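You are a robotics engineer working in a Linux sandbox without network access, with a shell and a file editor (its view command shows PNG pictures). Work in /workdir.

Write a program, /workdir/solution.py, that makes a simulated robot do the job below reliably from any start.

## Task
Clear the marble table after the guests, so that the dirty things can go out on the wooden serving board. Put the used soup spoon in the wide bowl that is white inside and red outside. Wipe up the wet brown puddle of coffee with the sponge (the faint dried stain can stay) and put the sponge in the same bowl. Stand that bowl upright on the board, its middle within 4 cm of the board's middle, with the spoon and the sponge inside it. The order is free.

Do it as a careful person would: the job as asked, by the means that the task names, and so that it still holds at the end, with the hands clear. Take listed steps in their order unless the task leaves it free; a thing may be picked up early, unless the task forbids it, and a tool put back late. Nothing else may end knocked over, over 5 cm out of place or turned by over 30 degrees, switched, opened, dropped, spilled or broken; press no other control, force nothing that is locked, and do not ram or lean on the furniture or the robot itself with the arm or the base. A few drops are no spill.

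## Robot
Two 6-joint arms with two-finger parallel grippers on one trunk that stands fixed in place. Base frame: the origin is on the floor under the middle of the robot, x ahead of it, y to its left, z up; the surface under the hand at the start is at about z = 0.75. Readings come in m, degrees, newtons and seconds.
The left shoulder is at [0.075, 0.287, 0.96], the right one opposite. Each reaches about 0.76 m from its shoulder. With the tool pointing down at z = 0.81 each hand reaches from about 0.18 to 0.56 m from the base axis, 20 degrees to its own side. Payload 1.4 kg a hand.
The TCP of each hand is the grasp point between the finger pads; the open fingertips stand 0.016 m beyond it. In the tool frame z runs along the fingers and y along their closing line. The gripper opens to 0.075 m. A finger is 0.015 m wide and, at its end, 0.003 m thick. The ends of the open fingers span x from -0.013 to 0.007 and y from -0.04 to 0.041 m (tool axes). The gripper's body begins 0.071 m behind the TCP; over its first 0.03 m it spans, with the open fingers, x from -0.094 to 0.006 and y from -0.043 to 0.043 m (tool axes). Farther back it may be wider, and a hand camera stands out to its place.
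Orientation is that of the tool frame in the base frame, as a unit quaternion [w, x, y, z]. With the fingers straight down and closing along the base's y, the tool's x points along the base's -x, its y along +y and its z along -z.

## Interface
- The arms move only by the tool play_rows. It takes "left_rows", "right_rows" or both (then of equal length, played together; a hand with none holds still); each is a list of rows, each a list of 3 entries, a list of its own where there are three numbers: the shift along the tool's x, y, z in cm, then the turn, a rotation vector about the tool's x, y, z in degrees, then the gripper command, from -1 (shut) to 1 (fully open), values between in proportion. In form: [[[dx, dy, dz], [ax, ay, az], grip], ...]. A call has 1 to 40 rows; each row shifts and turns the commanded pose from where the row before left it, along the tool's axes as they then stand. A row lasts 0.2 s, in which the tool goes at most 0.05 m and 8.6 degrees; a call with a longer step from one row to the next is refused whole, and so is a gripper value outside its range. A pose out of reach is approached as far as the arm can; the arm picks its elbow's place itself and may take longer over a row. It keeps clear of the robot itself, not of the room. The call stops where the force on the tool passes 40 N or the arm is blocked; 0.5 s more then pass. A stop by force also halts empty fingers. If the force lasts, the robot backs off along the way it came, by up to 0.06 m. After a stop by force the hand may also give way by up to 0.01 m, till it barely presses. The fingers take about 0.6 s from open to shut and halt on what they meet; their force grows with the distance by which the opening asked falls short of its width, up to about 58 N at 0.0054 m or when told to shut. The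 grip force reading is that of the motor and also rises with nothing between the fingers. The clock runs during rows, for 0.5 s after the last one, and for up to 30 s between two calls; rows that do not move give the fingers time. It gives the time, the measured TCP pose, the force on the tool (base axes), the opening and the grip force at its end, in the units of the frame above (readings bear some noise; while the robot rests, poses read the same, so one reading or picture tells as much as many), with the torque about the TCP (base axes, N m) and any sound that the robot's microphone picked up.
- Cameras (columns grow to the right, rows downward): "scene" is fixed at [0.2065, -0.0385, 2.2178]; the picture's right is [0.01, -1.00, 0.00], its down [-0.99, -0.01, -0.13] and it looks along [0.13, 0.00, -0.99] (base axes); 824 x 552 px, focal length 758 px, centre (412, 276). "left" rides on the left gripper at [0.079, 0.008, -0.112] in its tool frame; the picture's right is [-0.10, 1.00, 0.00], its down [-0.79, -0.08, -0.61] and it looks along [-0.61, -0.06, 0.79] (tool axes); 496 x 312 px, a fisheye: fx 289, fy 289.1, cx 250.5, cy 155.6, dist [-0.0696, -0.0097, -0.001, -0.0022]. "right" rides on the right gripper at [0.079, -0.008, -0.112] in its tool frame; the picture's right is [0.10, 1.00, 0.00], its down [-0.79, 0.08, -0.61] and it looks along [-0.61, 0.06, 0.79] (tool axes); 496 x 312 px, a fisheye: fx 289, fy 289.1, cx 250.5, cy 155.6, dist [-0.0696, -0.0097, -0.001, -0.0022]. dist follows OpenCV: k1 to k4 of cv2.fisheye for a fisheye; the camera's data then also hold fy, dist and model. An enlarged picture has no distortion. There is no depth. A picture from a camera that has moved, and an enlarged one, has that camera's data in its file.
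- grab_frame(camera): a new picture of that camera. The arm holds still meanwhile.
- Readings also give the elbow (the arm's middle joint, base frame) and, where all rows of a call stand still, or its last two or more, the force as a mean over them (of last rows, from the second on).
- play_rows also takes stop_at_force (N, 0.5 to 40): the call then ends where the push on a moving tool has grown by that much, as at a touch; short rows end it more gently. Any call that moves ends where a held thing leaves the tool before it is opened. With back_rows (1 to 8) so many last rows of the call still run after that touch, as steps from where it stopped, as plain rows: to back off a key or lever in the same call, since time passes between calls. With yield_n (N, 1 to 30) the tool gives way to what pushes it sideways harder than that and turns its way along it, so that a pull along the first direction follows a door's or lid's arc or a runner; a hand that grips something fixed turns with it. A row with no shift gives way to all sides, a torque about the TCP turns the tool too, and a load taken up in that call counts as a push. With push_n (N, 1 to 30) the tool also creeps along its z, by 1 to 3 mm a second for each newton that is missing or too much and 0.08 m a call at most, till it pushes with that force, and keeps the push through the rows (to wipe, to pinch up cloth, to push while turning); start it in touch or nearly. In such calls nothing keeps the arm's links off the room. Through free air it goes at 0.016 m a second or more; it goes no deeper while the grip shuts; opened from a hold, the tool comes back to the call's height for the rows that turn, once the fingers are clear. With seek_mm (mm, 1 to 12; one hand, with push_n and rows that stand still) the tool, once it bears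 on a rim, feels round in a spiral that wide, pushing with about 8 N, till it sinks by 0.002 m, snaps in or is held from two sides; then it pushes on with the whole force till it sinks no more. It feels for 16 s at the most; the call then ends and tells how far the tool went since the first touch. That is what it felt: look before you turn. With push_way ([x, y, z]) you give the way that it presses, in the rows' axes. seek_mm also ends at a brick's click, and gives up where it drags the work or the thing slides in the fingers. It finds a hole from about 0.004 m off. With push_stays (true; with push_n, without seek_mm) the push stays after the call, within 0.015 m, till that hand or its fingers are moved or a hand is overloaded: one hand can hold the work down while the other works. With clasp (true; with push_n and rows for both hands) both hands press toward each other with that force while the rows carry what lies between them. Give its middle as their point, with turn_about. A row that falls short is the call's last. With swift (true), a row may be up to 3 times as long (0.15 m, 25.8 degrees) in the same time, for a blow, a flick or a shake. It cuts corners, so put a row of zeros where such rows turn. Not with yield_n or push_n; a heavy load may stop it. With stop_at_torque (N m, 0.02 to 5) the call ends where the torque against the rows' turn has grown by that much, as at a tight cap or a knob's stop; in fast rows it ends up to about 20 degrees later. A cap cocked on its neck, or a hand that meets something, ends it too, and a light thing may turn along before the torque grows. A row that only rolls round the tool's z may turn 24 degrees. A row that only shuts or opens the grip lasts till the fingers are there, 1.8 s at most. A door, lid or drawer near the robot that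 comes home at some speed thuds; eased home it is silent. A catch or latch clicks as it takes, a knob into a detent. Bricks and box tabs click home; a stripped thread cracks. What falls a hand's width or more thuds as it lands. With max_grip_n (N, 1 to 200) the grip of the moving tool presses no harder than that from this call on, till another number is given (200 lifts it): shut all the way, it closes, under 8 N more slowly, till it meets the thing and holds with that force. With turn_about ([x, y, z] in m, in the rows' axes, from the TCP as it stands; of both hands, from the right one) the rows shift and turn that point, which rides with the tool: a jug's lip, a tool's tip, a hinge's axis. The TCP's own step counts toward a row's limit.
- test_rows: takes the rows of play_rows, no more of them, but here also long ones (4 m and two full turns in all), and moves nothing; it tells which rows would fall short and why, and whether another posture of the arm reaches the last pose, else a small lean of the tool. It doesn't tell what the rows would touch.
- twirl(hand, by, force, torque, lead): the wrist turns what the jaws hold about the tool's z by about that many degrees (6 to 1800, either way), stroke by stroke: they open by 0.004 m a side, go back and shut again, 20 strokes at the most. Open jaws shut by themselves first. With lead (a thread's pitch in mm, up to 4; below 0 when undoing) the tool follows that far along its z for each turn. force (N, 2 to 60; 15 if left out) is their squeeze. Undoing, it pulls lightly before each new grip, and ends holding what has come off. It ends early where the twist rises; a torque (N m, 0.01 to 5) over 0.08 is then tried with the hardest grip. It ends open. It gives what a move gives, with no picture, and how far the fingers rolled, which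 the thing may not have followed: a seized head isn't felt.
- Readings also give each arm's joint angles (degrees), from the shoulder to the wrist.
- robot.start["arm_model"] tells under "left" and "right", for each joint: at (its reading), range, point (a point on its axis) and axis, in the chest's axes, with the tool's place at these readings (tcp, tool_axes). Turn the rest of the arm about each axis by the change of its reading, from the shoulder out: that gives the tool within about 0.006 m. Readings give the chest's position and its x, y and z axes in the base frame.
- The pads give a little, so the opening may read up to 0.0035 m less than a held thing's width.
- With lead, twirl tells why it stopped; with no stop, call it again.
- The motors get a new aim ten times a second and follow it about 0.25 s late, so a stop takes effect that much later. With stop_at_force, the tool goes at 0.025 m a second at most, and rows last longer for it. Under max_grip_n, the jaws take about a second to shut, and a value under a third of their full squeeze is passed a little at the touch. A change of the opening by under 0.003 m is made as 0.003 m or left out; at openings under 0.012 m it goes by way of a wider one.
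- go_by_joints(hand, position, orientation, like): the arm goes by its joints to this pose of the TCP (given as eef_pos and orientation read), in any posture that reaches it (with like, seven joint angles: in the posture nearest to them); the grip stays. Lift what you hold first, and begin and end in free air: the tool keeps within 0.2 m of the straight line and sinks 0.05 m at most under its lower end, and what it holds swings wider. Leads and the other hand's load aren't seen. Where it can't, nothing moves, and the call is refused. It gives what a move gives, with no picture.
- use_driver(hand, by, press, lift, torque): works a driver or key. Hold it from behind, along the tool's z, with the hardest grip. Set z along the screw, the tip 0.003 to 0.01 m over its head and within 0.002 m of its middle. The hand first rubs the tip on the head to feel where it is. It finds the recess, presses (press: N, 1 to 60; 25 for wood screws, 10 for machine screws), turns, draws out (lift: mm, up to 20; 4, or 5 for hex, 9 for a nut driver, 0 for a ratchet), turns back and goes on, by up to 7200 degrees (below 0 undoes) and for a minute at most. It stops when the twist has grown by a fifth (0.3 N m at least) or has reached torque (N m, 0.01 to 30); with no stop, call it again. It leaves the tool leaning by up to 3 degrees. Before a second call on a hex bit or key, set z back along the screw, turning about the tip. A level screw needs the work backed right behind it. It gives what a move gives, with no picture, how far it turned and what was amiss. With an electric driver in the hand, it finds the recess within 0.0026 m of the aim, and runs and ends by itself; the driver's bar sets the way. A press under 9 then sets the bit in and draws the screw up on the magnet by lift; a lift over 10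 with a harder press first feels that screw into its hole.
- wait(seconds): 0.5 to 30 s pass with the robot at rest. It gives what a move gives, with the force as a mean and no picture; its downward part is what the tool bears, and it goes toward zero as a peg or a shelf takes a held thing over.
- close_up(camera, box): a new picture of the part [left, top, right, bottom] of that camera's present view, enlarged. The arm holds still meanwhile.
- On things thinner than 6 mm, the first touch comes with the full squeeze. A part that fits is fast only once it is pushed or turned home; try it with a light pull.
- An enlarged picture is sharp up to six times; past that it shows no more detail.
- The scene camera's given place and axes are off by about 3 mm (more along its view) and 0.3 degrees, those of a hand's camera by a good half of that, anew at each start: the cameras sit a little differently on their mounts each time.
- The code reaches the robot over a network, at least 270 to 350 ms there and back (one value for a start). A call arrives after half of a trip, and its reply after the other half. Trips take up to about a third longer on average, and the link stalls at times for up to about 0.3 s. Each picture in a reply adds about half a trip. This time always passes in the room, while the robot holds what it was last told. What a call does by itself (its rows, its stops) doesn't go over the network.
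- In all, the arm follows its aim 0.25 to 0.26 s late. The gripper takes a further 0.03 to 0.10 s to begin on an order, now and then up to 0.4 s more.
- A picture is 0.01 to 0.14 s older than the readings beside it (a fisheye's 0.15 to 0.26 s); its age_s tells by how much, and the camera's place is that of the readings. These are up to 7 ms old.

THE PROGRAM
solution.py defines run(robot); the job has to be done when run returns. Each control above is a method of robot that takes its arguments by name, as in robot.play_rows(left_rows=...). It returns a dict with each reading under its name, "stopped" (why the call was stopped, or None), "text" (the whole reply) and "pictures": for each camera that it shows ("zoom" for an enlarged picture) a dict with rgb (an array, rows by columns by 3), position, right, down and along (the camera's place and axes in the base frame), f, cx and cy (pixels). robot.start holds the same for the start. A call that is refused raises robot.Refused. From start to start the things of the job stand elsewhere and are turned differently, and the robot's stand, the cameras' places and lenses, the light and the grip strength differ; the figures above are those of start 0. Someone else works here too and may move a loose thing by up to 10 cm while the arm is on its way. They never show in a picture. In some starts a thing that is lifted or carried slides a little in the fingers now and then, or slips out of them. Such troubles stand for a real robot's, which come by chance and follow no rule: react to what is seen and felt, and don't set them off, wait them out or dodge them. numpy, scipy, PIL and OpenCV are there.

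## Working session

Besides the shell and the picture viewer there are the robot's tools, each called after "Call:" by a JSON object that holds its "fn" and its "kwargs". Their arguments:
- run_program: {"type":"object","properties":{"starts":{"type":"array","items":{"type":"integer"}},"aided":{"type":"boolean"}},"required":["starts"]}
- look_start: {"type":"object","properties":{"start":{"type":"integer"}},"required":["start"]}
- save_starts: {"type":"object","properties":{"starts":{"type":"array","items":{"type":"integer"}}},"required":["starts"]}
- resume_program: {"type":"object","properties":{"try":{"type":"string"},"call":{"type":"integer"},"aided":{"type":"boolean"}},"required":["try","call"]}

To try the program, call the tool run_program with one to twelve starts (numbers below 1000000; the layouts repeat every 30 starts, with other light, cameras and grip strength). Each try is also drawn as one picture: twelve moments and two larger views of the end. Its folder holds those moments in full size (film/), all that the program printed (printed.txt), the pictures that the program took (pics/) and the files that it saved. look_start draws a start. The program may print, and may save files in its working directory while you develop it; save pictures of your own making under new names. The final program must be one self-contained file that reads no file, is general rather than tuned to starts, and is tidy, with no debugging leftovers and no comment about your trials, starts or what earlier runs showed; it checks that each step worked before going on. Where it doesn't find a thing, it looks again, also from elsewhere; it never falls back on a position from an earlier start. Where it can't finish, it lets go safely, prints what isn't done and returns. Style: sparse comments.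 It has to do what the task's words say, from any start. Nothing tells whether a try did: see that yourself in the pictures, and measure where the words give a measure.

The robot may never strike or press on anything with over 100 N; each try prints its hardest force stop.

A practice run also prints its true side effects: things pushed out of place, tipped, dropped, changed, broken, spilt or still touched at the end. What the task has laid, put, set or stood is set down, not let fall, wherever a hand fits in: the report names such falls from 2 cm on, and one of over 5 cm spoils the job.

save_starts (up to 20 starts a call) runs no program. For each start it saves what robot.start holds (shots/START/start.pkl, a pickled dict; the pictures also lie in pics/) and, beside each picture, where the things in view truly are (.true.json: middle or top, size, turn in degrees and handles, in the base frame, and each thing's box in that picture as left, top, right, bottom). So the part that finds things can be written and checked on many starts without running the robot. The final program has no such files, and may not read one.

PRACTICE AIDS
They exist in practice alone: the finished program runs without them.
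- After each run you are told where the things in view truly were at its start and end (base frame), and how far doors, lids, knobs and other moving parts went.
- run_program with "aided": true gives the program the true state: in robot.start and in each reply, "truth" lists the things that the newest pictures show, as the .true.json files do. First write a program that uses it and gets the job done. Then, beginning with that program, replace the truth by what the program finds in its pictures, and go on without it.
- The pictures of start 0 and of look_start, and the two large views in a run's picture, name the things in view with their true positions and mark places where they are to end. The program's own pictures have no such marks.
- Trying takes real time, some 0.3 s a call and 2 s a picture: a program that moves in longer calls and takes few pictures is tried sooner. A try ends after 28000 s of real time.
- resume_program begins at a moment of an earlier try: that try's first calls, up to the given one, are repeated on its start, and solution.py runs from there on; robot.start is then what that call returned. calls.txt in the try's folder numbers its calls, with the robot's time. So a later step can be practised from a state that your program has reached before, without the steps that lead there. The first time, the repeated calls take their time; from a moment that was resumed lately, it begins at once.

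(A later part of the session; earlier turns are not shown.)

View /workdir/view/sheet0.png

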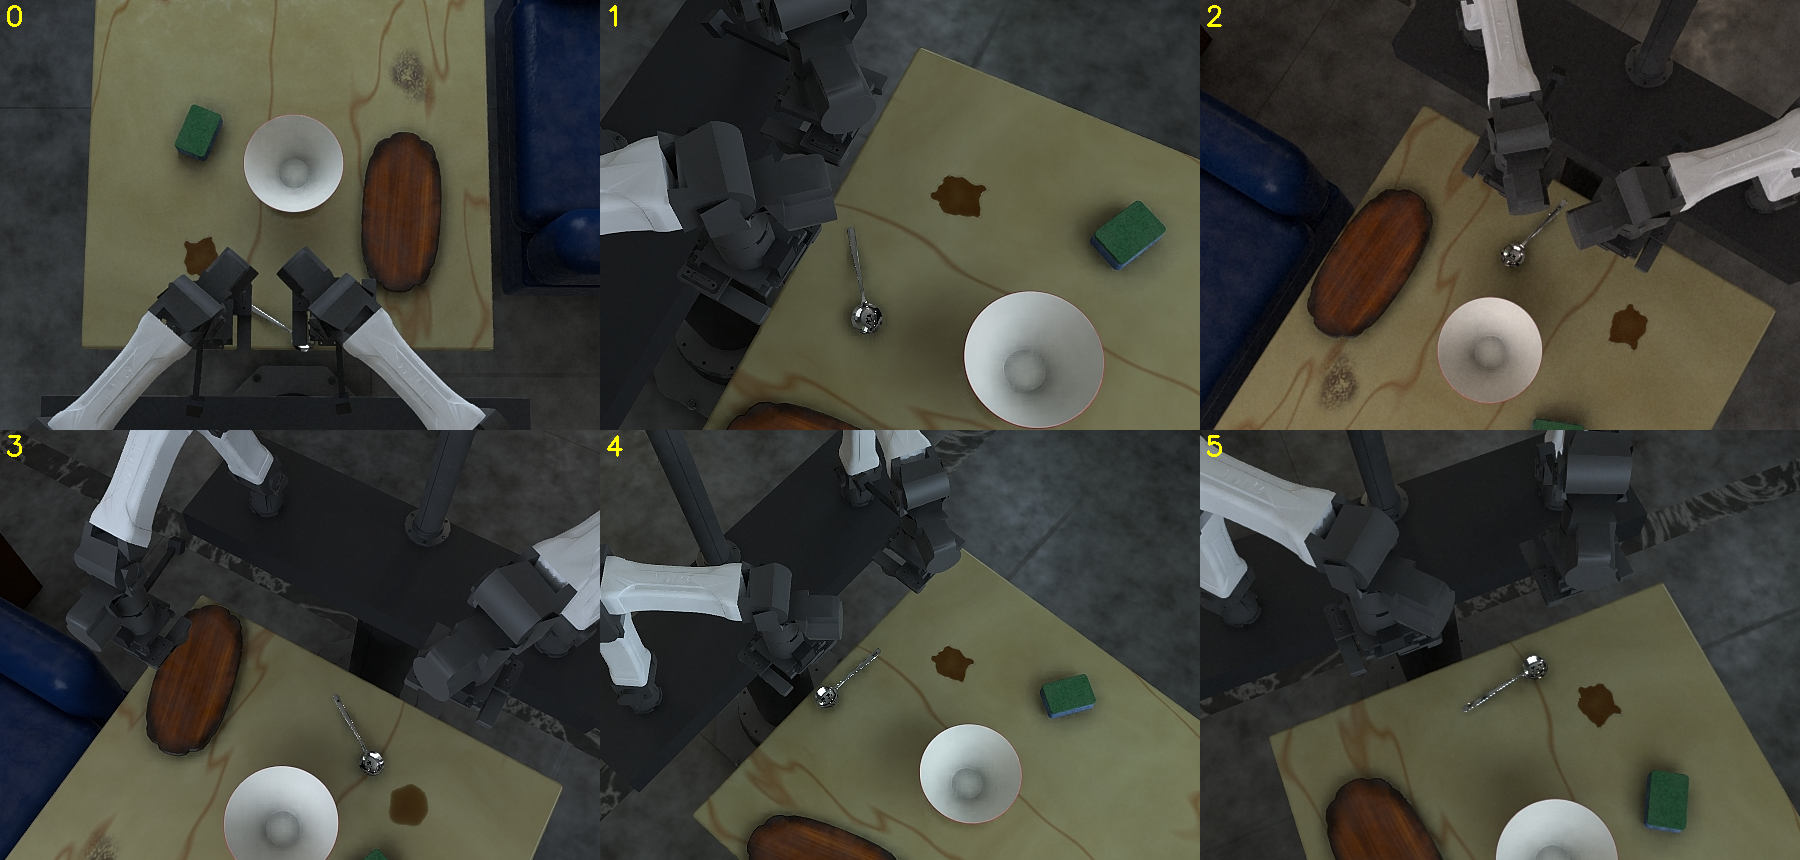

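View /workdir/view/sheet6.png

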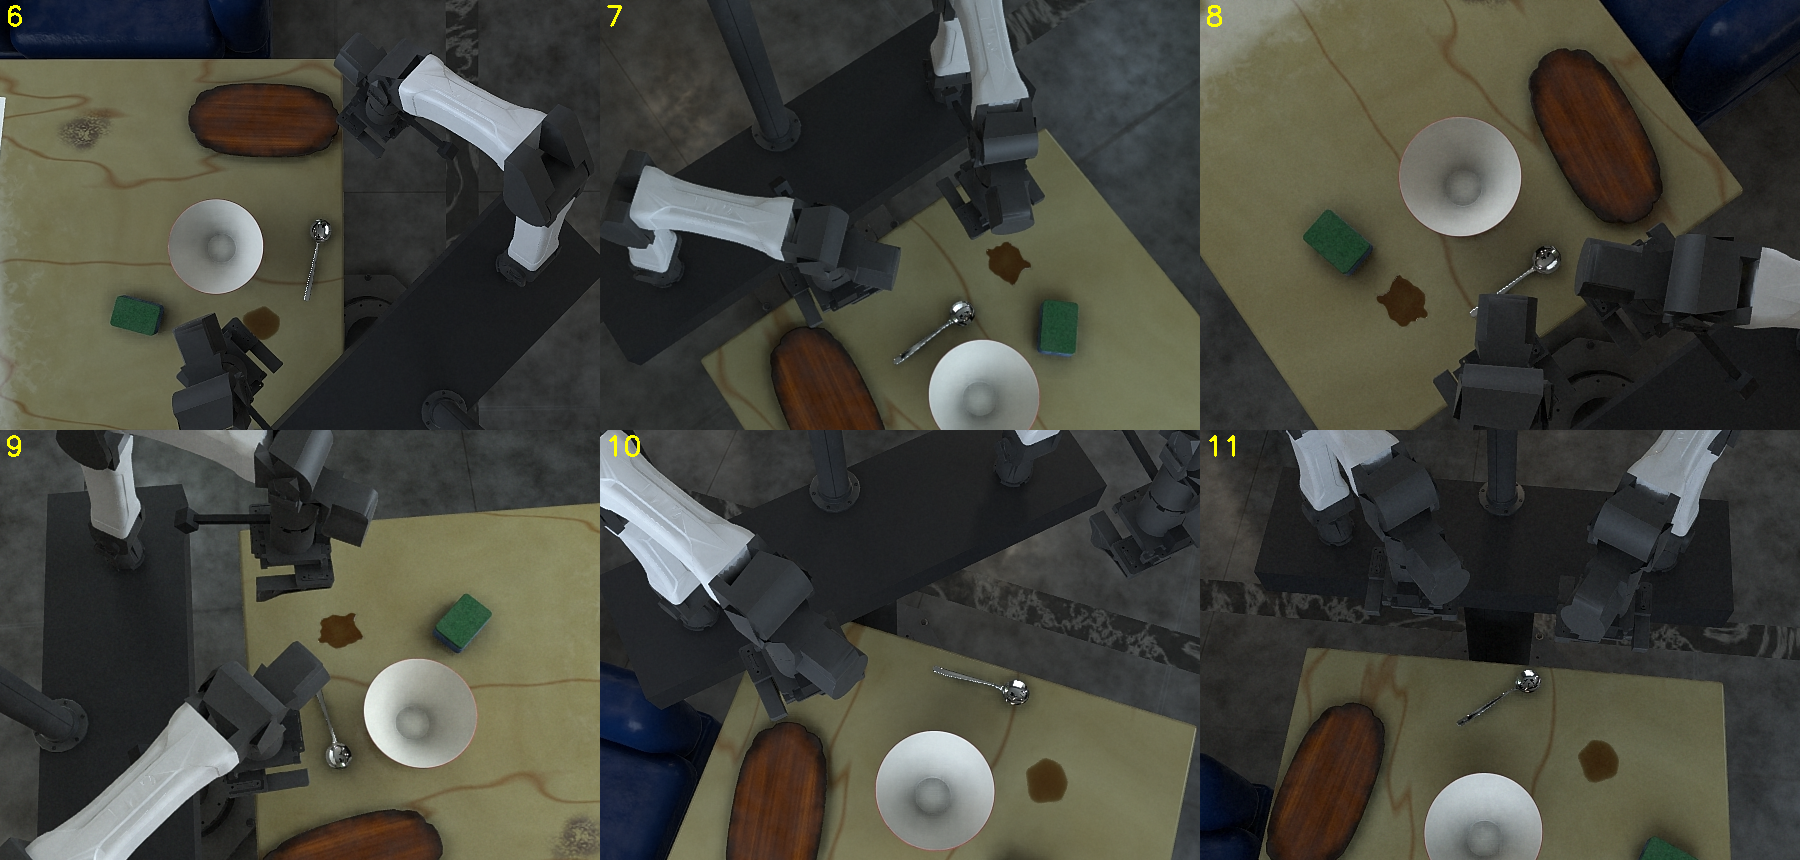

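View /workdir/view/sheet12.png

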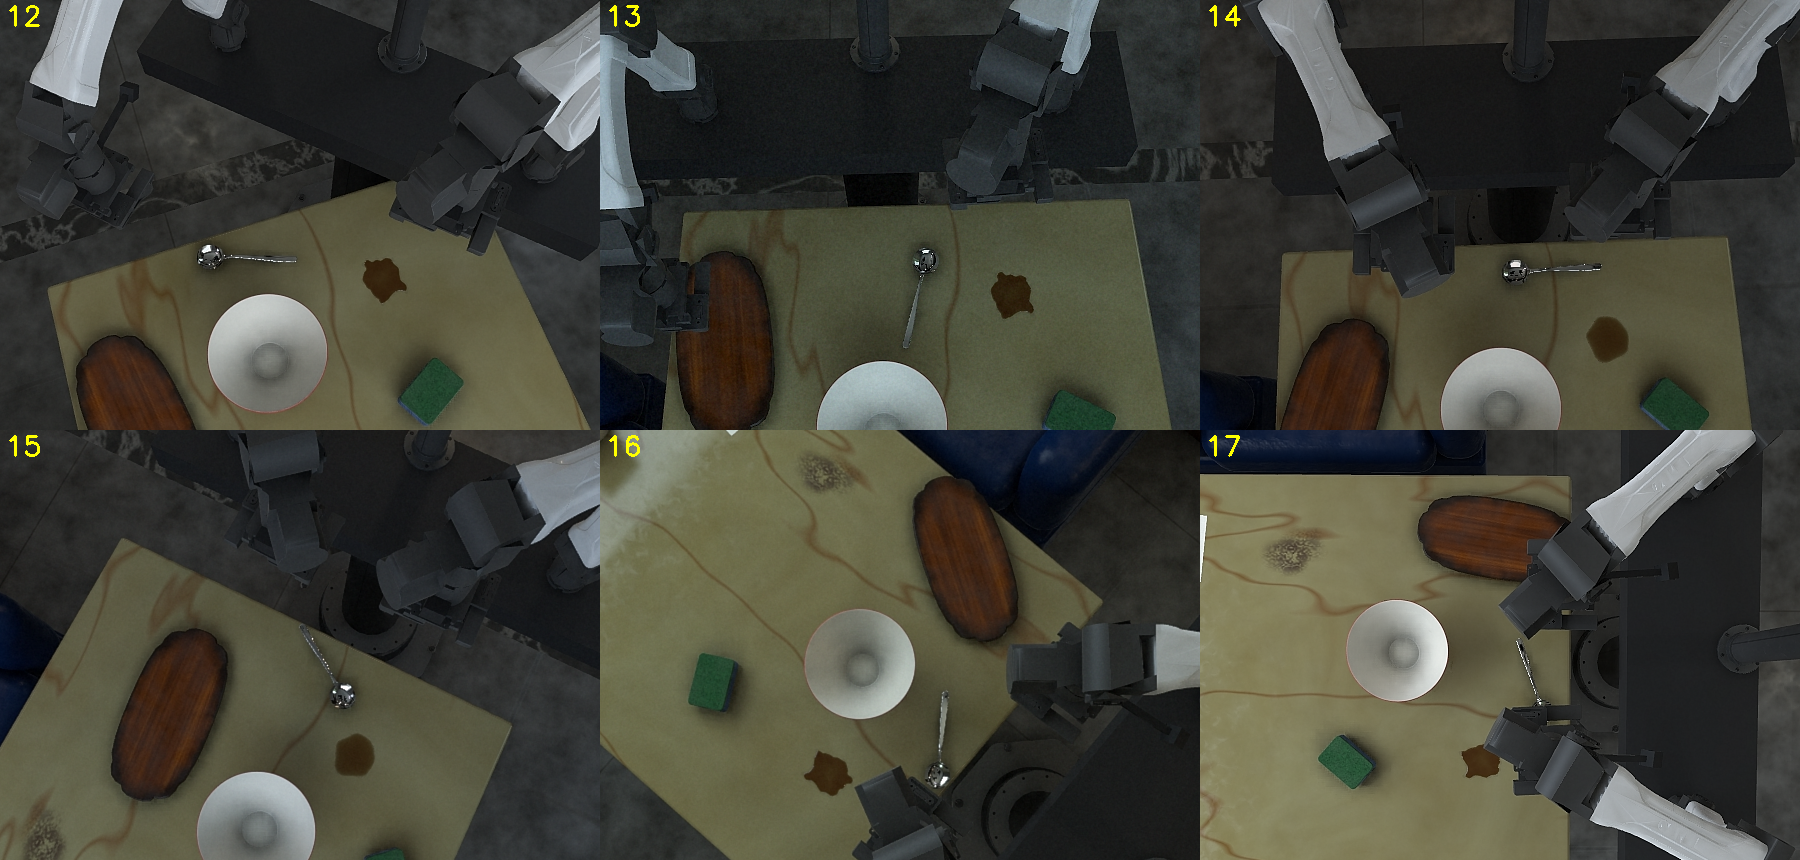

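```bash
cd /workdir; cat > common.py <<'E'
import pickle, json, numpy as np, cv2
def load(i):
    s=pickle.load(open(f'/workdir/shots/{i}/start.pkl','rb'))
    t={}
    for c in ('left','right','scene'):
        for th in json.load(open(f'/workdir/shots/{i}/pics/000_{c}.true.json'))['things']:
            n=th['name']+('_top' if 'top' in th else '')
            t[n]=th
    return s,t
def project(p,P):
    d=np.asarray(P,float)-p['position']
    x,y,z=d@p['right'],d@p['down'],d@p['along']
    if p.get('model')=='fisheye':
        r=np.hypot(x,y)+1e-9; th=np.arctan2(r,z); k=p['dist']
        td=th*(1+k[0]*th**2+k[1]*th**4+k[2]*th**6+k[3]*th**8)
        return np.stack([p['cx']+p['f']*td*x/r,p['cy']+p['fy']*td*y/r],-1)
    return np.stack([p['cx']+p['f']*x/z,p['cy']+p['f']*y/z],-1)
def ortho(p,z=0.75,x0=0.0,x1=0.95,y0=-0.6,y1=0.6,res=0.002):
    xs=np.arange(x1,x0,-res); ys=np.arange(y1,y0,-res)
    X,Y=np.meshgrid(xs,ys,indexing='ij')
    uv=project(p,np.stack([X,Y,np.full_like(X,z)],-1)).astype(np.float32)
    return cv2.remap(p['rgb'],uv[...,0],uv[...,1],cv2.INTER_LINEAR)
E
python3 -c "
from common import *
for i in range(20):
    s,t=load(i)
    p=s['pictures']['scene']
    print(i,'L',s['left_eef_pos'],s['left_orientation'],'R',s['right_eef_pos'],s['right_orientation'],'chest',s['chest position'],s['chest axes'][0])
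    print('   cam',p['position'],p['along'],p['f'],p['rgb'].shape)
    for n,th in t.items():
        print('    ',n,{k:v for k,v in th.items() if k not in('name','box')})
"
python3 -c "
from common import *
for g in (0,10):
    ims=[]
    for i in range(g,g+10):
        s,t=load(i)
        im=ortho(s['pictures']['scene'],res=0.003)[...,::-1].copy()
        cv2.putText(im,str(i),(5,25),0,0.9,(0,255,255),2)
        ims.append(im)
    ims+=[ims[0]*0]*2
    cv2.imwrite(f'view/ortho{g}.png',np.vstack([np.hstack(ims[:4]),np.hstack(ims[4:8]),np.hstack(ims[8:])]))
"
```

```text
0 L [0.2506, 0.1105, 1.026] [0.003, 0.003, 1.0, 0.003] R [0.2575, -0.0865, 1.0264] [-0.002, -0.002, 1.0, 0.002] chest [0.0, 0.0, 0.9599] [1.0, -0.0004, 0.0]
   cam [ 0.2065 -0.0385  2.2178] [ 0.1269  0.001  -0.9919] 758.3 (552, 824, 3)
     soup spoon {'centre': [0.303, 0.024, 0.759], 'size': [0.177, 0.045, 0.018], 'yaw': -121.0, 'tilt': 0, 'foot_top_z': [0.75, 0.768], 'handles': [[0.316, 0.045, 0.759]]}
     noodle bowl {'centre': [0.596, -0.012, 0.792], 'size': [0.19, 0.187, 0.085], 'yaw': 85.0, 'tilt': 0, 'foot_top_z': [0.75, 0.835]}
     sponge {'centre': [0.676, 0.177, 0.766], 'corners': [[0.706, 0.132, 0.753], [0.729, 0.188, 0.767], [0.646, 0.221, 0.779], [0.623, 0.166, 0.753]], 'top_z': 0.782}
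     wooden serving board_top {'top': [0.52, -0.222, 0.768], 'size': [0.26, 0.12], 'yaw': 176.0}
     wooden serving board {'centre': [0.52, -0.222, 0.759], 'size': [0.32, 0.154, 0.018], 'yaw': 176.0, 'tilt': 0, 'foot_top_z': [0.75, 0.768]}
1 L [0.2509, 0.104, 1.0265] [-0.003, 0.002, 1.0, -0.003] R [0.2588, -0.0876, 1.0264] [0.002, -0.002, 1.0, -0.001] chest [0.0001, 0.0, 0.9601] [1.0, -0.0004, 0.0]
   cam [ 0.5724 -0.2877  1.8242] [-0.1458  0.3005 -0.9426] 758.3 (552, 824, 3)
     soup spoon {'centre': [0.352, 0.027, 0.759], 'size': [0.177, 0.045, 0.018], 'yaw': -54.0, 'tilt': 0, 'foot_top_z': [0.75, 0.768], 'handles': [[0.337, 0.047, 0.759]]}
     noodle bowl {'centre': [0.628, 0.006, 0.792], 'size': [0.19, 0.187, 0.085], 'yaw': 126.0, 'tilt': 0, 'foot_top_z': [0.75, 0.835]}
     sponge {'centre': [0.688, 0.264, 0.766], 'corners': [[0.694, 0.21, 0.753], [0.735, 0.29, 0.779], [0.682, 0.317, 0.753], [0.641, 0.237, 0.753]], 'top_z': 0.782}
     wooden serving board_top {'top': [0.446, -0.249, 0.768], 'size': [0.26, 0.12], 'yaw': 2.0}
     wooden serving board {'centre': [0.446, -0.249, 0.759], 'size': [0.32, 0.154, 0.018], 'yaw': 2.0, 'tilt': 0, 'foot_top_z': [0.75, 0.768]}
2 L [0.253, 0.0999, 1.027] [-0.001, 0.002, 1.0, -0.006] R [0.2615, -0.0815, 1.0267] [0.003, -0.001, 1.0, 0.002] chest [0.0001, 0.0001, 0.9601] [1.0, -0.0004, 0.0]
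   cam [0.6088 0.0703 2.1885] [-0.1232 -0.0748 -0.9896] 758.3 (552, 824, 3)
     soup spoon {'centre': [0.313, -0.025, 0.759], 'size': [0.177, 0.045, 0.018], 'yaw': -12.0, 'tilt': 0, 'foot_top_z': [0.75, 0.768], 'handles': [[0.289, -0.02, 0.759]]}
     noodle bowl {'centre': [0.555, 0.019, 0.792], 'size': [0.19, 0.187, 0.085], 'yaw': 87.0, 'tilt': 0, 'foot_top_z': [0.75, 0.835]}
     sponge {'centre': [0.63, 0.207, 0.766], 'corners': [[0.62, 0.154, 0.779], [0.675, 0.177, 0.753], [0.64, 0.26, 0.753], [0.585, 0.236, 0.767]], 'top_z': 0.782}
     wooden serving board_top {'top': [0.528, -0.264, 0.768], 'size': [0.26, 0.12], 'yaw': -1.0}
     wooden serving board {'centre': [0.528, -0.264, 0.759], 'size': [0.32, 0.154, 0.018], 'yaw': -1.0, 'tilt': 0, 'foot_top_z': [0.75, 0.768]}
3 L [0.2808, 0.1811, 1.0259] [0.001, 0.002, 1.0, 0.003] R [0.3955, -0.3, 0.8845] [-0.004, -0.004, 1.0, -0.003] chest [0.0001, -0.0, 0.9602] [1.0, 0.0, 0.0]
   cam [0.6827 0.1475 1.7667] [-0.2995 -0.1762 -0.9377] 565.2 (552, 824, 3)
     soup spoon {'centre': [0.36, 0.072, 0.759], 'size': [0.177, 0.045, 0.018], 'yaw': 55.0, 'tilt': 0, 'foot_top_z': [0.75, 0.768], 'handles': [[0.346, 0.052, 0.759]]}
     noodle bowl {'centre': [0.579, 0.045, 0.792], 'size': [0.19, 0.187, 0.085], 'yaw': -2.0, 'tilt': 0, 'foot_top_z': [0.75, 0.835]}
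     sponge {'centre': [0.582, 0.217, 0.766], 'corners': [[0.614, 0.174, 0.753], [0.634, 0.231, 0.767], [0.55, 0.26, 0.779], [0.53, 0.203, 0.767]], 'top_z': 0.782}
     wooden serving board_top {'top': [0.417, -0.249, 0.768], 'size': [0.26, 0.12], 'yaw': 18.0}
     wooden serving board {'centre': [0.417, -0.249, 0.759], 'size': [0.32, 0.154, 0.018], 'yaw': 18.0, 'tilt': 0, 'foot_top_z': [0.75, 0.768]}
4 L [0.2898, 0.166, 1.0265] [0.0, 0.0, 1.0, -0.004] R [0.2512, -0.1082, 1.0261] [0.003, -0.001, 1.0, -0.002] chest [-0.0, 0.0, 0.9601] [1.0, -0.0004, 0.0]
   cam [ 0.7577 -0.3702  2.1818] [-0.2288  0.2662 -0.9364] 758.3 (552, 824, 3)
     soup spoon {'centre': [0.292, 0.008, 0.759], 'size': [0.177, 0.045, 0.018], 'yaw': -93.0, 'tilt': 0, 'foot_top_z': [0.75, 0.768], 'handles': [[0.293, 0.033, 0.759]]}
     noodle bowl {'centre': [0.613, -0.009, 0.792], 'size': [0.19, 0.187, 0.085], 'yaw': 179.0, 'tilt': 0, 'foot_top_z': [0.75, 0.835]}
     sponge {'centre': [0.653, 0.259, 0.766], 'corners': [[0.653, 0.205, 0.767], [0.703, 0.279, 0.779], [0.653, 0.313, 0.753], [0.603, 0.238, 0.753]], 'top_z': 0.782}
     wooden serving board_top {'top': [0.522, -0.304, 0.768], 'size': [0.26, 0.12], 'yaw': 19.0}
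     wooden serving board {'centre': [0.522, -0.304, 0.759], 'size': [0.32, 0.154, 0.018], 'yaw': 19.0, 'tilt': 0, 'foot_top_z': [0.75, 0.768]}
5 L [0.2758, 0.1863, 1.0263] [-0.001, 0.003, 1.0, -0.004] R [0.2608, -0.0835, 1.0266] [0.003, 0.0, 1.0, 0.0] chest [0.0001, 0.0, 0.9598] [1.0, -0.0004, 0.0]
   cam [ 0.6975 -0.081   1.8   ] [-0.299   0.1287 -0.9455] 611.6 (552, 824, 3)
     soup spoon {'centre': [0.333, 0.076, 0.759], 'size': [0.177, 0.045, 0.018], 'yaw': 97.0, 'tilt': 0, 'foot_top_z': [0.75, 0.768], 'handles': [[0.336, 0.051, 0.759]]}
     noodle bowl {'centre': [0.654, 0.026, 0.792], 'size': [0.19, 0.187, 0.085], 'yaw': 149.0, 'tilt': 0, 'foot_top_z': [0.75, 0.835]}
     sponge {'centre': [0.636, 0.245, 0.766], 'corners': [[0.658, 0.196, 0.767], [0.69, 0.246, 0.753], [0.614, 0.294, 0.753], [0.582, 0.243, 0.753]], 'top_z': 0.782}
     wooden serving board_top {'top': [0.551, -0.219, 0.768], 'size': [0.26, 0.12], 'yaw': 8.0}
     wooden serving board {'centre': [0.551, -0.219, 0.759], 'size': [0.32, 0.154, 0.018], 'yaw': 8.0, 'tilt': 0, 'foot_top_z': [0.75, 0.768]}
6 L [0.2812, 0.182, 1.026] [0.003, 0.001, 1.0, 0.003] R [0.3977, -0.3, 0.8844] [0.002, -0.004, 1.0, -0.003] chest [0.0001, -0.0, 0.9602] [1.0, 0.0, 0.0]
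   cam [0.3603 0.005  1.8186] [-0.0232  0.0021 -0.9997] 498.2 (552, 824, 3)
     soup spoon {'centre': [0.339, -0.037, 0.759], 'size': [0.177, 0.045, 0.018], 'yaw': -57.0, 'tilt': 0, 'foot_top_z': [0.75, 0.768], 'handles': [[0.326, -0.016, 0.759]]}
     noodle bowl {'centre': [0.499, 0.083, 0.792], 'size': [0.19, 0.187, 0.085], 'yaw': -46.0, 'tilt': 0, 'foot_top_z': [0.75, 0.835]}
     sponge {'centre': [0.525, 0.309, 0.766], 'corners': [[0.579, 0.305, 0.753], [0.55, 0.357, 0.753], [0.472, 0.313, 0.779], [0.501, 0.261, 0.753]], 'top_z': 0.782}
     wooden serving board_top {'top': [0.624, -0.173, 0.768], 'size': [0.26, 0.12], 'yaw': 43.0}
     wooden serving board {'centre': [0.624, -0.173, 0.759], 'size': [0.32, 0.154, 0.018], 'yaw': 43.0, 'tilt': 0, 'foot_top_z': [0.75, 0.768]}
7 L [0.2837, 0.1777, 1.0261] [0.004, 0.003, 1.0, 0.004] R [0.2582, -0.083, 1.0266] [-0.003, -0.003, 1.0, 0.003] chest [0.0001, -0.0, 0.9601] [1.0, -0.0004, 0.0]
   cam [ 0.5727 -0.1553  2.1212] [-0.1986  0.1413 -0.9698] 758.3 (552, 824, 3)
     soup spoon {'centre': [0.411, 0.025, 0.759], 'size': [0.177, 0.045, 0.018], 'yaw': 90.0, 'tilt': 0, 'foot_top_z': [0.75, 0.768], 'handles': [[0.411, 0.0, 0.759]]}
     noodle bowl {'centre': [0.553, 0.024, 0.792], 'size': [0.19, 0.187, 0.085], 'yaw': -8.0, 'tilt': 0, 'foot_top_z': [0.75, 0.835]}
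     sponge {'centre': [0.533, 0.215, 0.766], 'corners': [[0.546, 0.162, 0.753], [0.586, 0.207, 0.753], [0.52, 0.267, 0.779], [0.48, 0.223, 0.753]], 'top_z': 0.782}
     wooden serving board_top {'top': [0.414, -0.205, 0.768], 'size': [0.26, 0.12], 'yaw': 171.0}
     wooden serving board {'centre': [0.414, -0.205, 0.759], 'size': [0.32, 0.154, 0.018], 'yaw': 171.0, 'tilt': 0, 'foot_top_z': [0.75, 0.768]}
8 L [0.2513, 0.1025, 1.0265] [-0.002, 0.002, 1.0, -0.004] R [0.2537, -0.1003, 1.0259] [-0.002, -0.002, 1.0, -0.007] chest [0.0002, 0.0, 0.96] [1.0, -0.0004, 0.0]
   cam [0.3407 0.0733 1.8264] [ 0.0772 -0.0552 -0.9955] 659.3 (552, 824, 3)
     soup spoon {'centre': [0.398, 0.005, 0.759], 'size': [0.177, 0.045, 0.018], 'yaw': -89.0, 'tilt': 0, 'foot_top_z': [0.75, 0.768], 'handles': [[0.398, 0.03, 0.759]]}
     noodle bowl {'centre': [0.576, -0.019, 0.792], 'size': [0.19, 0.187, 0.085], 'yaw': 88.0, 'tilt': 0, 'foot_top_z': [0.75, 0.835]}
     sponge {'centre': [0.618, 0.199, 0.766], 'corners': [[0.582, 0.159, 0.753], [0.669, 0.18, 0.753], [0.654, 0.239, 0.767], [0.567, 0.217, 0.779]], 'top_z': 0.782}
     wooden serving board_top {'top': [0.52, -0.247, 0.768], 'size': [0.26, 0.12], 'yaw': 171.0}
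     wooden serving board {'centre': [0.52, -0.247, 0.759], 'size': [0.32, 0.154, 0.018], 'yaw': 171.0, 'tilt': 0, 'foot_top_z': [0.75, 0.768]}
9 L [0.2962, 0.1527, 1.0271] [0.003, 0.002, 1.0, -0.004] R [0.251, -0.1097, 1.0258] [0.003, -0.002, 1.0, -0.003] chest [-0.0001, -0.0001, 0.9599] [1.0, -0.0004, 0.0]
   cam [ 0.3283 -0.26    1.8179] [ 0.0225  0.261  -0.9651] 610.3 (552, 824, 3)
     soup spoon {'centre': [0.391, -0.006, 0.759], 'size': [0.177, 0.045, 0.018], 'yaw': -79.0, 'tilt': 0, 'foot_top_z': [0.75, 0.768], 'handles': [[0.386, 0.018, 0.759]]}
     noodle bowl {'centre': [0.54, -0.02, 0.792], 'size': [0.19, 0.187, 0.085], 'yaw': 180.0, 'tilt': 0, 'foot_top_z': [0.75, 0.835]}
     sponge {'centre': [0.654, 0.158, 0.766], 'corners': [[0.642, 0.105, 0.753], [0.707, 0.167, 0.753], [0.666, 0.21, 0.753], [0.601, 0.149, 0.767]], 'top_z': 0.782}
     wooden serving board_top {'top': [0.404, -0.256, 0.768], 'size': [0.26, 0.12], 'yaw': 12.0}
     wooden serving board {'centre': [0.404, -0.256, 0.759], 'size': [0.32, 0.154, 0.018], 'yaw': 12.0, 'tilt': 0, 'foot_top_z': [0.75, 0.768]}
10 L [0.3061, 0.3004, 1.025] [0.0, 0.004, 1.0, 0.003] R [0.272, -0.1918, 1.0258] [-0.003, -0.002, 1.0, 0.002] chest [-0.0, -0.0, 0.9599] [1.0, 0.0, 0.0]
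   cam [ 0.5955 -0.194   1.8019] [-0.2427  0.125  -0.962 ] 615.0 (552, 824, 3)
     soup spoon {'centre': [0.358, 0.082, 0.759], 'size': [0.177, 0.045, 0.018], 'yaw': 44.0, 'tilt': 0, 'foot_top_z': [0.75, 0.768], 'handles': [[0.34, 0.065, 0.759]]}
     noodle bowl {'centre': [0.497, -0.087, 0.792], 'size': [0.19, 0.187, 0.085], 'yaw': -144.0, 'tilt': 0, 'foot_top_z': [0.75, 0.835]}
     sponge {'centre': [0.699, -0.035, 0.766], 'corners': [[0.683, -0.086, 0.753], [0.753, -0.03, 0.753], [0.716, 0.017, 0.753], [0.646, -0.039, 0.779]], 'top_z': 0.782}
     wooden serving board_top {'top': [0.408, -0.333, 0.768], 'size': [0.26, 0.12], 'yaw': -33.0}
     wooden serving board {'centre': [0.408, -0.333, 0.759], 'size': [0.32, 0.154, 0.018], 'yaw': -33.0, 'tilt': 0, 'foot_top_z': [0.75, 0.768]}
11 L [0.283, 0.174, 1.0264] [-0.002, 0.002, 1.0, -0.004] R [0.2578, -0.0918, 1.026] [0.003, -0.002, 1.0, -0.002] chest [0.0001, 0.0, 0.9599] [1.0, -0.0004, 0.0]
   cam [0.7559 0.0706 1.8201] [-0.3596 -0.0344 -0.9325] 621.2 (552, 824, 3)
     soup spoon {'centre': [0.331, 0.029, 0.759], 'size': [0.177, 0.045, 0.018], 'yaw': 127.0, 'tilt': 0, 'foot_top_z': [0.75, 0.768], 'handles': [[0.346, 0.009, 0.759]]}
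     noodle bowl {'centre': [0.586, 0.029, 0.792], 'size': [0.19, 0.187, 0.085], 'yaw': 41.0, 'tilt': 0, 'foot_top_z': [0.75, 0.835]}
     sponge {'centre': [0.606, 0.338, 0.766], 'corners': [[0.615, 0.285, 0.753], [0.652, 0.366, 0.779], [0.597, 0.391, 0.753], [0.56, 0.309, 0.753]], 'top_z': 0.782}
     wooden serving board_top {'top': [0.522, -0.252, 0.768], 'size': [0.26, 0.12], 'yaw': 169.0}
     wooden serving board {'centre': [0.522, -0.252, 0.759], 'size': [0.32, 0.154, 0.018], 'yaw': 169.0, 'tilt': 0, 'foot_top_z': [0.75, 0.768]}
12 L [0.2776, 0.1839, 1.0253] [-0.006, 0.0, 1.0, 0.005] R [0.3986, -0.3007, 0.8845] [0.003, -0.004, 1.0, -0.004] chest [0.0, 0.0001, 0.96] [1.0, 0.0, 0.0]
   cam [0.6927 0.1542 1.7759] [-0.2873 -0.1397 -0.9476] 612.8 (552, 824, 3)
     soup spoon {'centre': [0.399, -0.092, 0.759], 'size': [0.177, 0.045, 0.018], 'yaw': -64.0, 'tilt': 0, 'foot_top_z': [0.75, 0.768], 'handles': [[0.388, -0.07, 0.759]]}
     noodle bowl {'centre': [0.545, 0.028, 0.792], 'size': [0.19, 0.187, 0.085], 'yaw': 44.0, 'tilt': 0, 'foot_top_z': [0.75, 0.835]}
     sponge {'centre': [0.476, 0.289, 0.766], 'corners': [[0.511, 0.248, 0.779], [0.527, 0.306, 0.753], [0.441, 0.33, 0.753], [0.425, 0.273, 0.767]], 'top_z': 0.782}
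     wooden serving board_top {'top': [0.73, -0.114, 0.768], 'size': [0.26, 0.12], 'yaw': -125.0}
     wooden serving board {'centre': [0.73, -0.114, 0.759], 'size': [0.32, 0.154, 0.018], 'yaw': -125.0, 'tilt': 0, 'foot_top_z': [0.75, 0.768]}
13 L [0.2961, 0.1555, 1.0263] [0.001, 0.001, 1.0, 0.002] R [0.3967, -0.2995, 0.8844] [-0.001, -0.005, 1.0, -0.004] chest [0.0001, -0.0, 0.9601] [1.0, 0.0, 0.0]
   cam [0.7589 0.0226 1.7971] [-0.369   0.012  -0.9294] 661.4 (552, 824, 3)
     soup spoon {'centre': [0.381, 0.059, 0.759], 'size': [0.177, 0.045, 0.018], 'yaw': 165.0, 'tilt': 0, 'foot_top_z': [0.75, 0.768], 'handles': [[0.405, 0.053, 0.759]]}
     noodle bowl {'centre': [0.602, -0.002, 0.792], 'size': [0.19, 0.187, 0.085], 'yaw': -7.0, 'tilt': 0, 'foot_top_z': [0.75, 0.835]}
     sponge {'centre': [0.597, 0.299, 0.766], 'corners': [[0.602, 0.245, 0.753], [0.645, 0.324, 0.753], [0.592, 0.353, 0.753], [0.549, 0.274, 0.767]], 'top_z': 0.782}
     wooden serving board_top {'top': [0.448, -0.256, 0.768], 'size': [0.26, 0.12], 'yaw': -172.0}
     wooden serving board {'centre': [0.448, -0.256, 0.759], 'size': [0.32, 0.154, 0.018], 'yaw': -172.0, 'tilt': 0, 'foot_top_z': [0.75, 0.768]}
14 L [0.2565, 0.096, 1.0261] [0.003, 0.002, 1.0, 0.002] R [0.2831, -0.1752, 1.0265] [0.002, 0.0, 1.0, 0.006] chest [-0.0001, -0.0001, 0.9601] [1.0, -0.0004, 0.0]
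   cam [ 0.5652 -0.0715  1.8564] [-0.2183  0.009  -0.9758] 648.7 (552, 824, 3)
     soup spoon {'centre': [0.305, 0.029, 0.759], 'size': [0.177, 0.045, 0.018], 'yaw': -87.0, 'tilt': 0, 'foot_top_z': [0.75, 0.768], 'handles': [[0.304, 0.054, 0.759]]}
     noodle bowl {'centre': [0.54, -0.07, 0.792], 'size': [0.19, 0.187, 0.085], 'yaw': 180.0, 'tilt': 0, 'foot_top_z': [0.75, 0.835]}
     sponge {'centre': [0.553, 0.216, 0.766], 'corners': [[0.544, 0.163, 0.753], [0.606, 0.228, 0.753], [0.562, 0.269, 0.767], [0.501, 0.203, 0.779]], 'top_z': 0.782}
     wooden serving board_top {'top': [0.534, -0.349, 0.768], 'size': [0.26, 0.12], 'yaw': -17.0}
     wooden serving board {'centre': [0.534, -0.349, 0.759], 'size': [0.32, 0.154, 0.018], 'yaw': -17.0, 'tilt': 0, 'foot_top_z': [0.75, 0.768]}
15 L [0.2463, 0.1191, 1.0251] [-0.002, 0.001, 1.0, 0.005] R [0.254, -0.1007, 1.0266] [0.002, -0.001, 1.0, -0.001] chest [-0.0, -0.0, 0.96] [1.0, 0.0, 0.0]
   cam [0.6054 0.0784 1.8215] [-0.1526 -0.0753 -0.9854] 610.1 (552, 824, 3)
     soup spoon {'centre': [0.357, 0.001, 0.759], 'size': [0.177, 0.045, 0.018], 'yaw': 55.0, 'tilt': 0, 'foot_top_z': [0.75, 0.768], 'handles': [[0.343, -0.019, 0.759]]}
     noodle bowl {'centre': [0.665, 0.027, 0.792], 'size': [0.19, 0.187, 0.085], 'yaw': 173.0, 'tilt': 0, 'foot_top_z': [0.75, 0.835]}
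     sponge {'centre': [0.642, 0.261, 0.766], 'corners': [[0.629, 0.209, 0.753], [0.695, 0.269, 0.753], [0.655, 0.313, 0.753], [0.589, 0.253, 0.779]], 'top_z': 0.782}
     wooden serving board_top {'top': [0.556, -0.204, 0.768], 'size': [0.26, 0.12], 'yaw': 6.0}
     wooden serving board {'centre': [0.556, -0.204, 0.759], 'size': [0.32, 0.154, 0.018], 'yaw': 6.0, 'tilt': 0, 'foot_top_z': [0.75, 0.768]}
16 L [0.2796, 0.1793, 1.0262] [-0.003, 0.001, 1.0, -0.005] R [0.2515, -0.1023, 1.0263] [-0.002, 0.0, 1.0, 0.004] chest [0.0002, -0.0, 0.96] [1.0, 0.0, 0.0]
   cam [0.3987 0.1106 1.9051] [ 0.0526 -0.0608 -0.9968] 640.4 (552, 824, 3)
     soup spoon {'centre': [0.366, 0.041, 0.759], 'size': [0.177, 0.045, 0.018], 'yaw': 124.0, 'tilt': 0, 'foot_top_z': [0.75, 0.768], 'handles': [[0.38, 0.021, 0.759]]}
     noodle bowl {'centre': [0.555, 0.038, 0.792], 'size': [0.19, 0.187, 0.085], 'yaw': 177.0, 'tilt': 0, 'foot_top_z': [0.75, 0.835]}
     sponge {'centre': [0.742, 0.23, 0.766], 'corners': [[0.737, 0.176, 0.753], [0.789, 0.204, 0.753], [0.748, 0.284, 0.767], [0.695, 0.256, 0.753]], 'top_z': 0.782}
     wooden serving board_top {'top': [0.547, -0.239, 0.768], 'size': [0.26, 0.12], 'yaw': 149.0}
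     wooden serving board {'centre': [0.547, -0.239, 0.759], 'size': [0.32, 0.154, 0.018], 'yaw': 149.0, 'tilt': 0, 'foot_top_z': [0.75, 0.768]}
17 L [0.2918, 0.1606, 1.0259] [-0.004, 0.003, 1.0, 0.005] R [0.2621, -0.0704, 1.0259] [-0.001, -0.001, 1.0, 0.006] chest [0.0, -0.0001, 0.96] [1.0, -0.0004, 0.0]
   cam [0.407  0.0581 1.8882] [-0.0138  0.0407 -0.9991] 566.0 (552, 824, 3)
     soup spoon {'centre': [0.328, 0.057, 0.759], 'size': [0.177, 0.045, 0.018], 'yaw': 107.0, 'tilt': 0, 'foot_top_z': [0.75, 0.768], 'handles': [[0.336, 0.033, 0.759]]}
     noodle bowl {'centre': [0.583, 0.002, 0.792], 'size': [0.19, 0.187, 0.085], 'yaw': 8.0, 'tilt': 0, 'foot_top_z': [0.75, 0.835]}
     sponge {'centre': [0.695, 0.217, 0.766], 'corners': [[0.709, 0.165, 0.753], [0.749, 0.21, 0.753], [0.682, 0.269, 0.767], [0.642, 0.224, 0.753]], 'top_z': 0.782}
     wooden serving board_top {'top': [0.395, -0.22, 0.768], 'size': [0.26, 0.12], 'yaw': -9.0}
     wooden serving board {'centre': [0.395, -0.22, 0.759], 'size': [0.32, 0.154, 0.018], 'yaw': -9.0, 'tilt': 0, 'foot_top_z': [0.75, 0.768]}
18 L [0.2508, 0.1066, 1.0265] [-0.002, 0.0, 1.0, -0.004] R [0.2482, -0.1162, 1.0258] [0.003, 0.0, 1.0, -0.002] chest [-0.0001, 0.0002, 0.96] [1.0, -0.0004, 0.0]
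   cam [0.4115 0.0707 2.161 ] [-0.0391 -0.0596 -0.9975] 758.3 (552, 824, 3)
     soup spoon {'centre': [0.321, -0.042, 0.759], 'size': [0.177, 0.045, 0.018], 'yaw': -171.0, 'tilt': 0, 'foot_top_z': [0.75, 0.768], 'handles': [[0.345, -0.038, 0.759]]}
     noodle bowl {'centre': [0.554, 0.004, 0.792], 'size': [0.19, 0.187, 0.085], 'yaw': 100.0, 'tilt': 0, 'foot_top_z': [0.75, 0.835]}
     sponge {'centre': [0.533, 0.185, 0.766], 'corners': [[0.551, 0.134, 0.753], [0.587, 0.182, 0.767], [0.515, 0.236, 0.779], [0.479, 0.188, 0.753]], 'top_z': 0.782}
     wooden serving board_top {'top': [0.575, -0.236, 0.768], 'size': [0.26, 0.12], 'yaw': 12.0}
     wooden serving board {'centre': [0.575, -0.236, 0.759], 'size': [0.32, 0.154, 0.018], 'yaw': 12.0, 'tilt': 0, 'foot_top_z': [0.75, 0.768]}
19 L [0.2883, 0.1718, 1.0261] [0.003, 0.0, 1.0, 0.003] R [0.2638, -0.0768, 1.0269] [0.008, 0.0, 1.0, 0.013] chest [0.0001, 0.0, 0.9601] [1.0, -0.0004, 0.0]
   cam [ 0.7629 -0.1606  2.095 ] [-0.3231  0.1751 -0.93  ] 758.3 (552, 824, 3)
     soup spoon {'centre': [0.318, 0.05, 0.759], 'size': [0.177, 0.045, 0.018], 'yaw': 51.0, 'tilt': 0, 'foot_top_z': [0.75, 0.768], 'handles': [[0.302, 0.031, 0.759]]}
     noodle bowl {'centre': [0.584, 0.066, 0.792], 'size': [0.19, 0.187, 0.085], 'yaw': 99.0, 'tilt': 0, 'foot_top_z': [0.75, 0.835]}
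     sponge {'centre': [0.558, 0.312, 0.766], 'corners': [[0.579, 0.262, 0.779], [0.612, 0.312, 0.753], [0.537, 0.362, 0.753], [0.504, 0.312, 0.767]], 'top_z': 0.782}
     wooden serving board_top {'top': [0.389, -0.171, 0.768], 'size': [0.26, 0.12], 'yaw': 178.0}
     wooden serving board {'centre': [0.389, -0.171, 0.759], 'size': [0.32, 0.154, 0.018], 'yaw': 178.0, 'tilt': 0, 'foot_top_z': [0.75, 0.768]}
```

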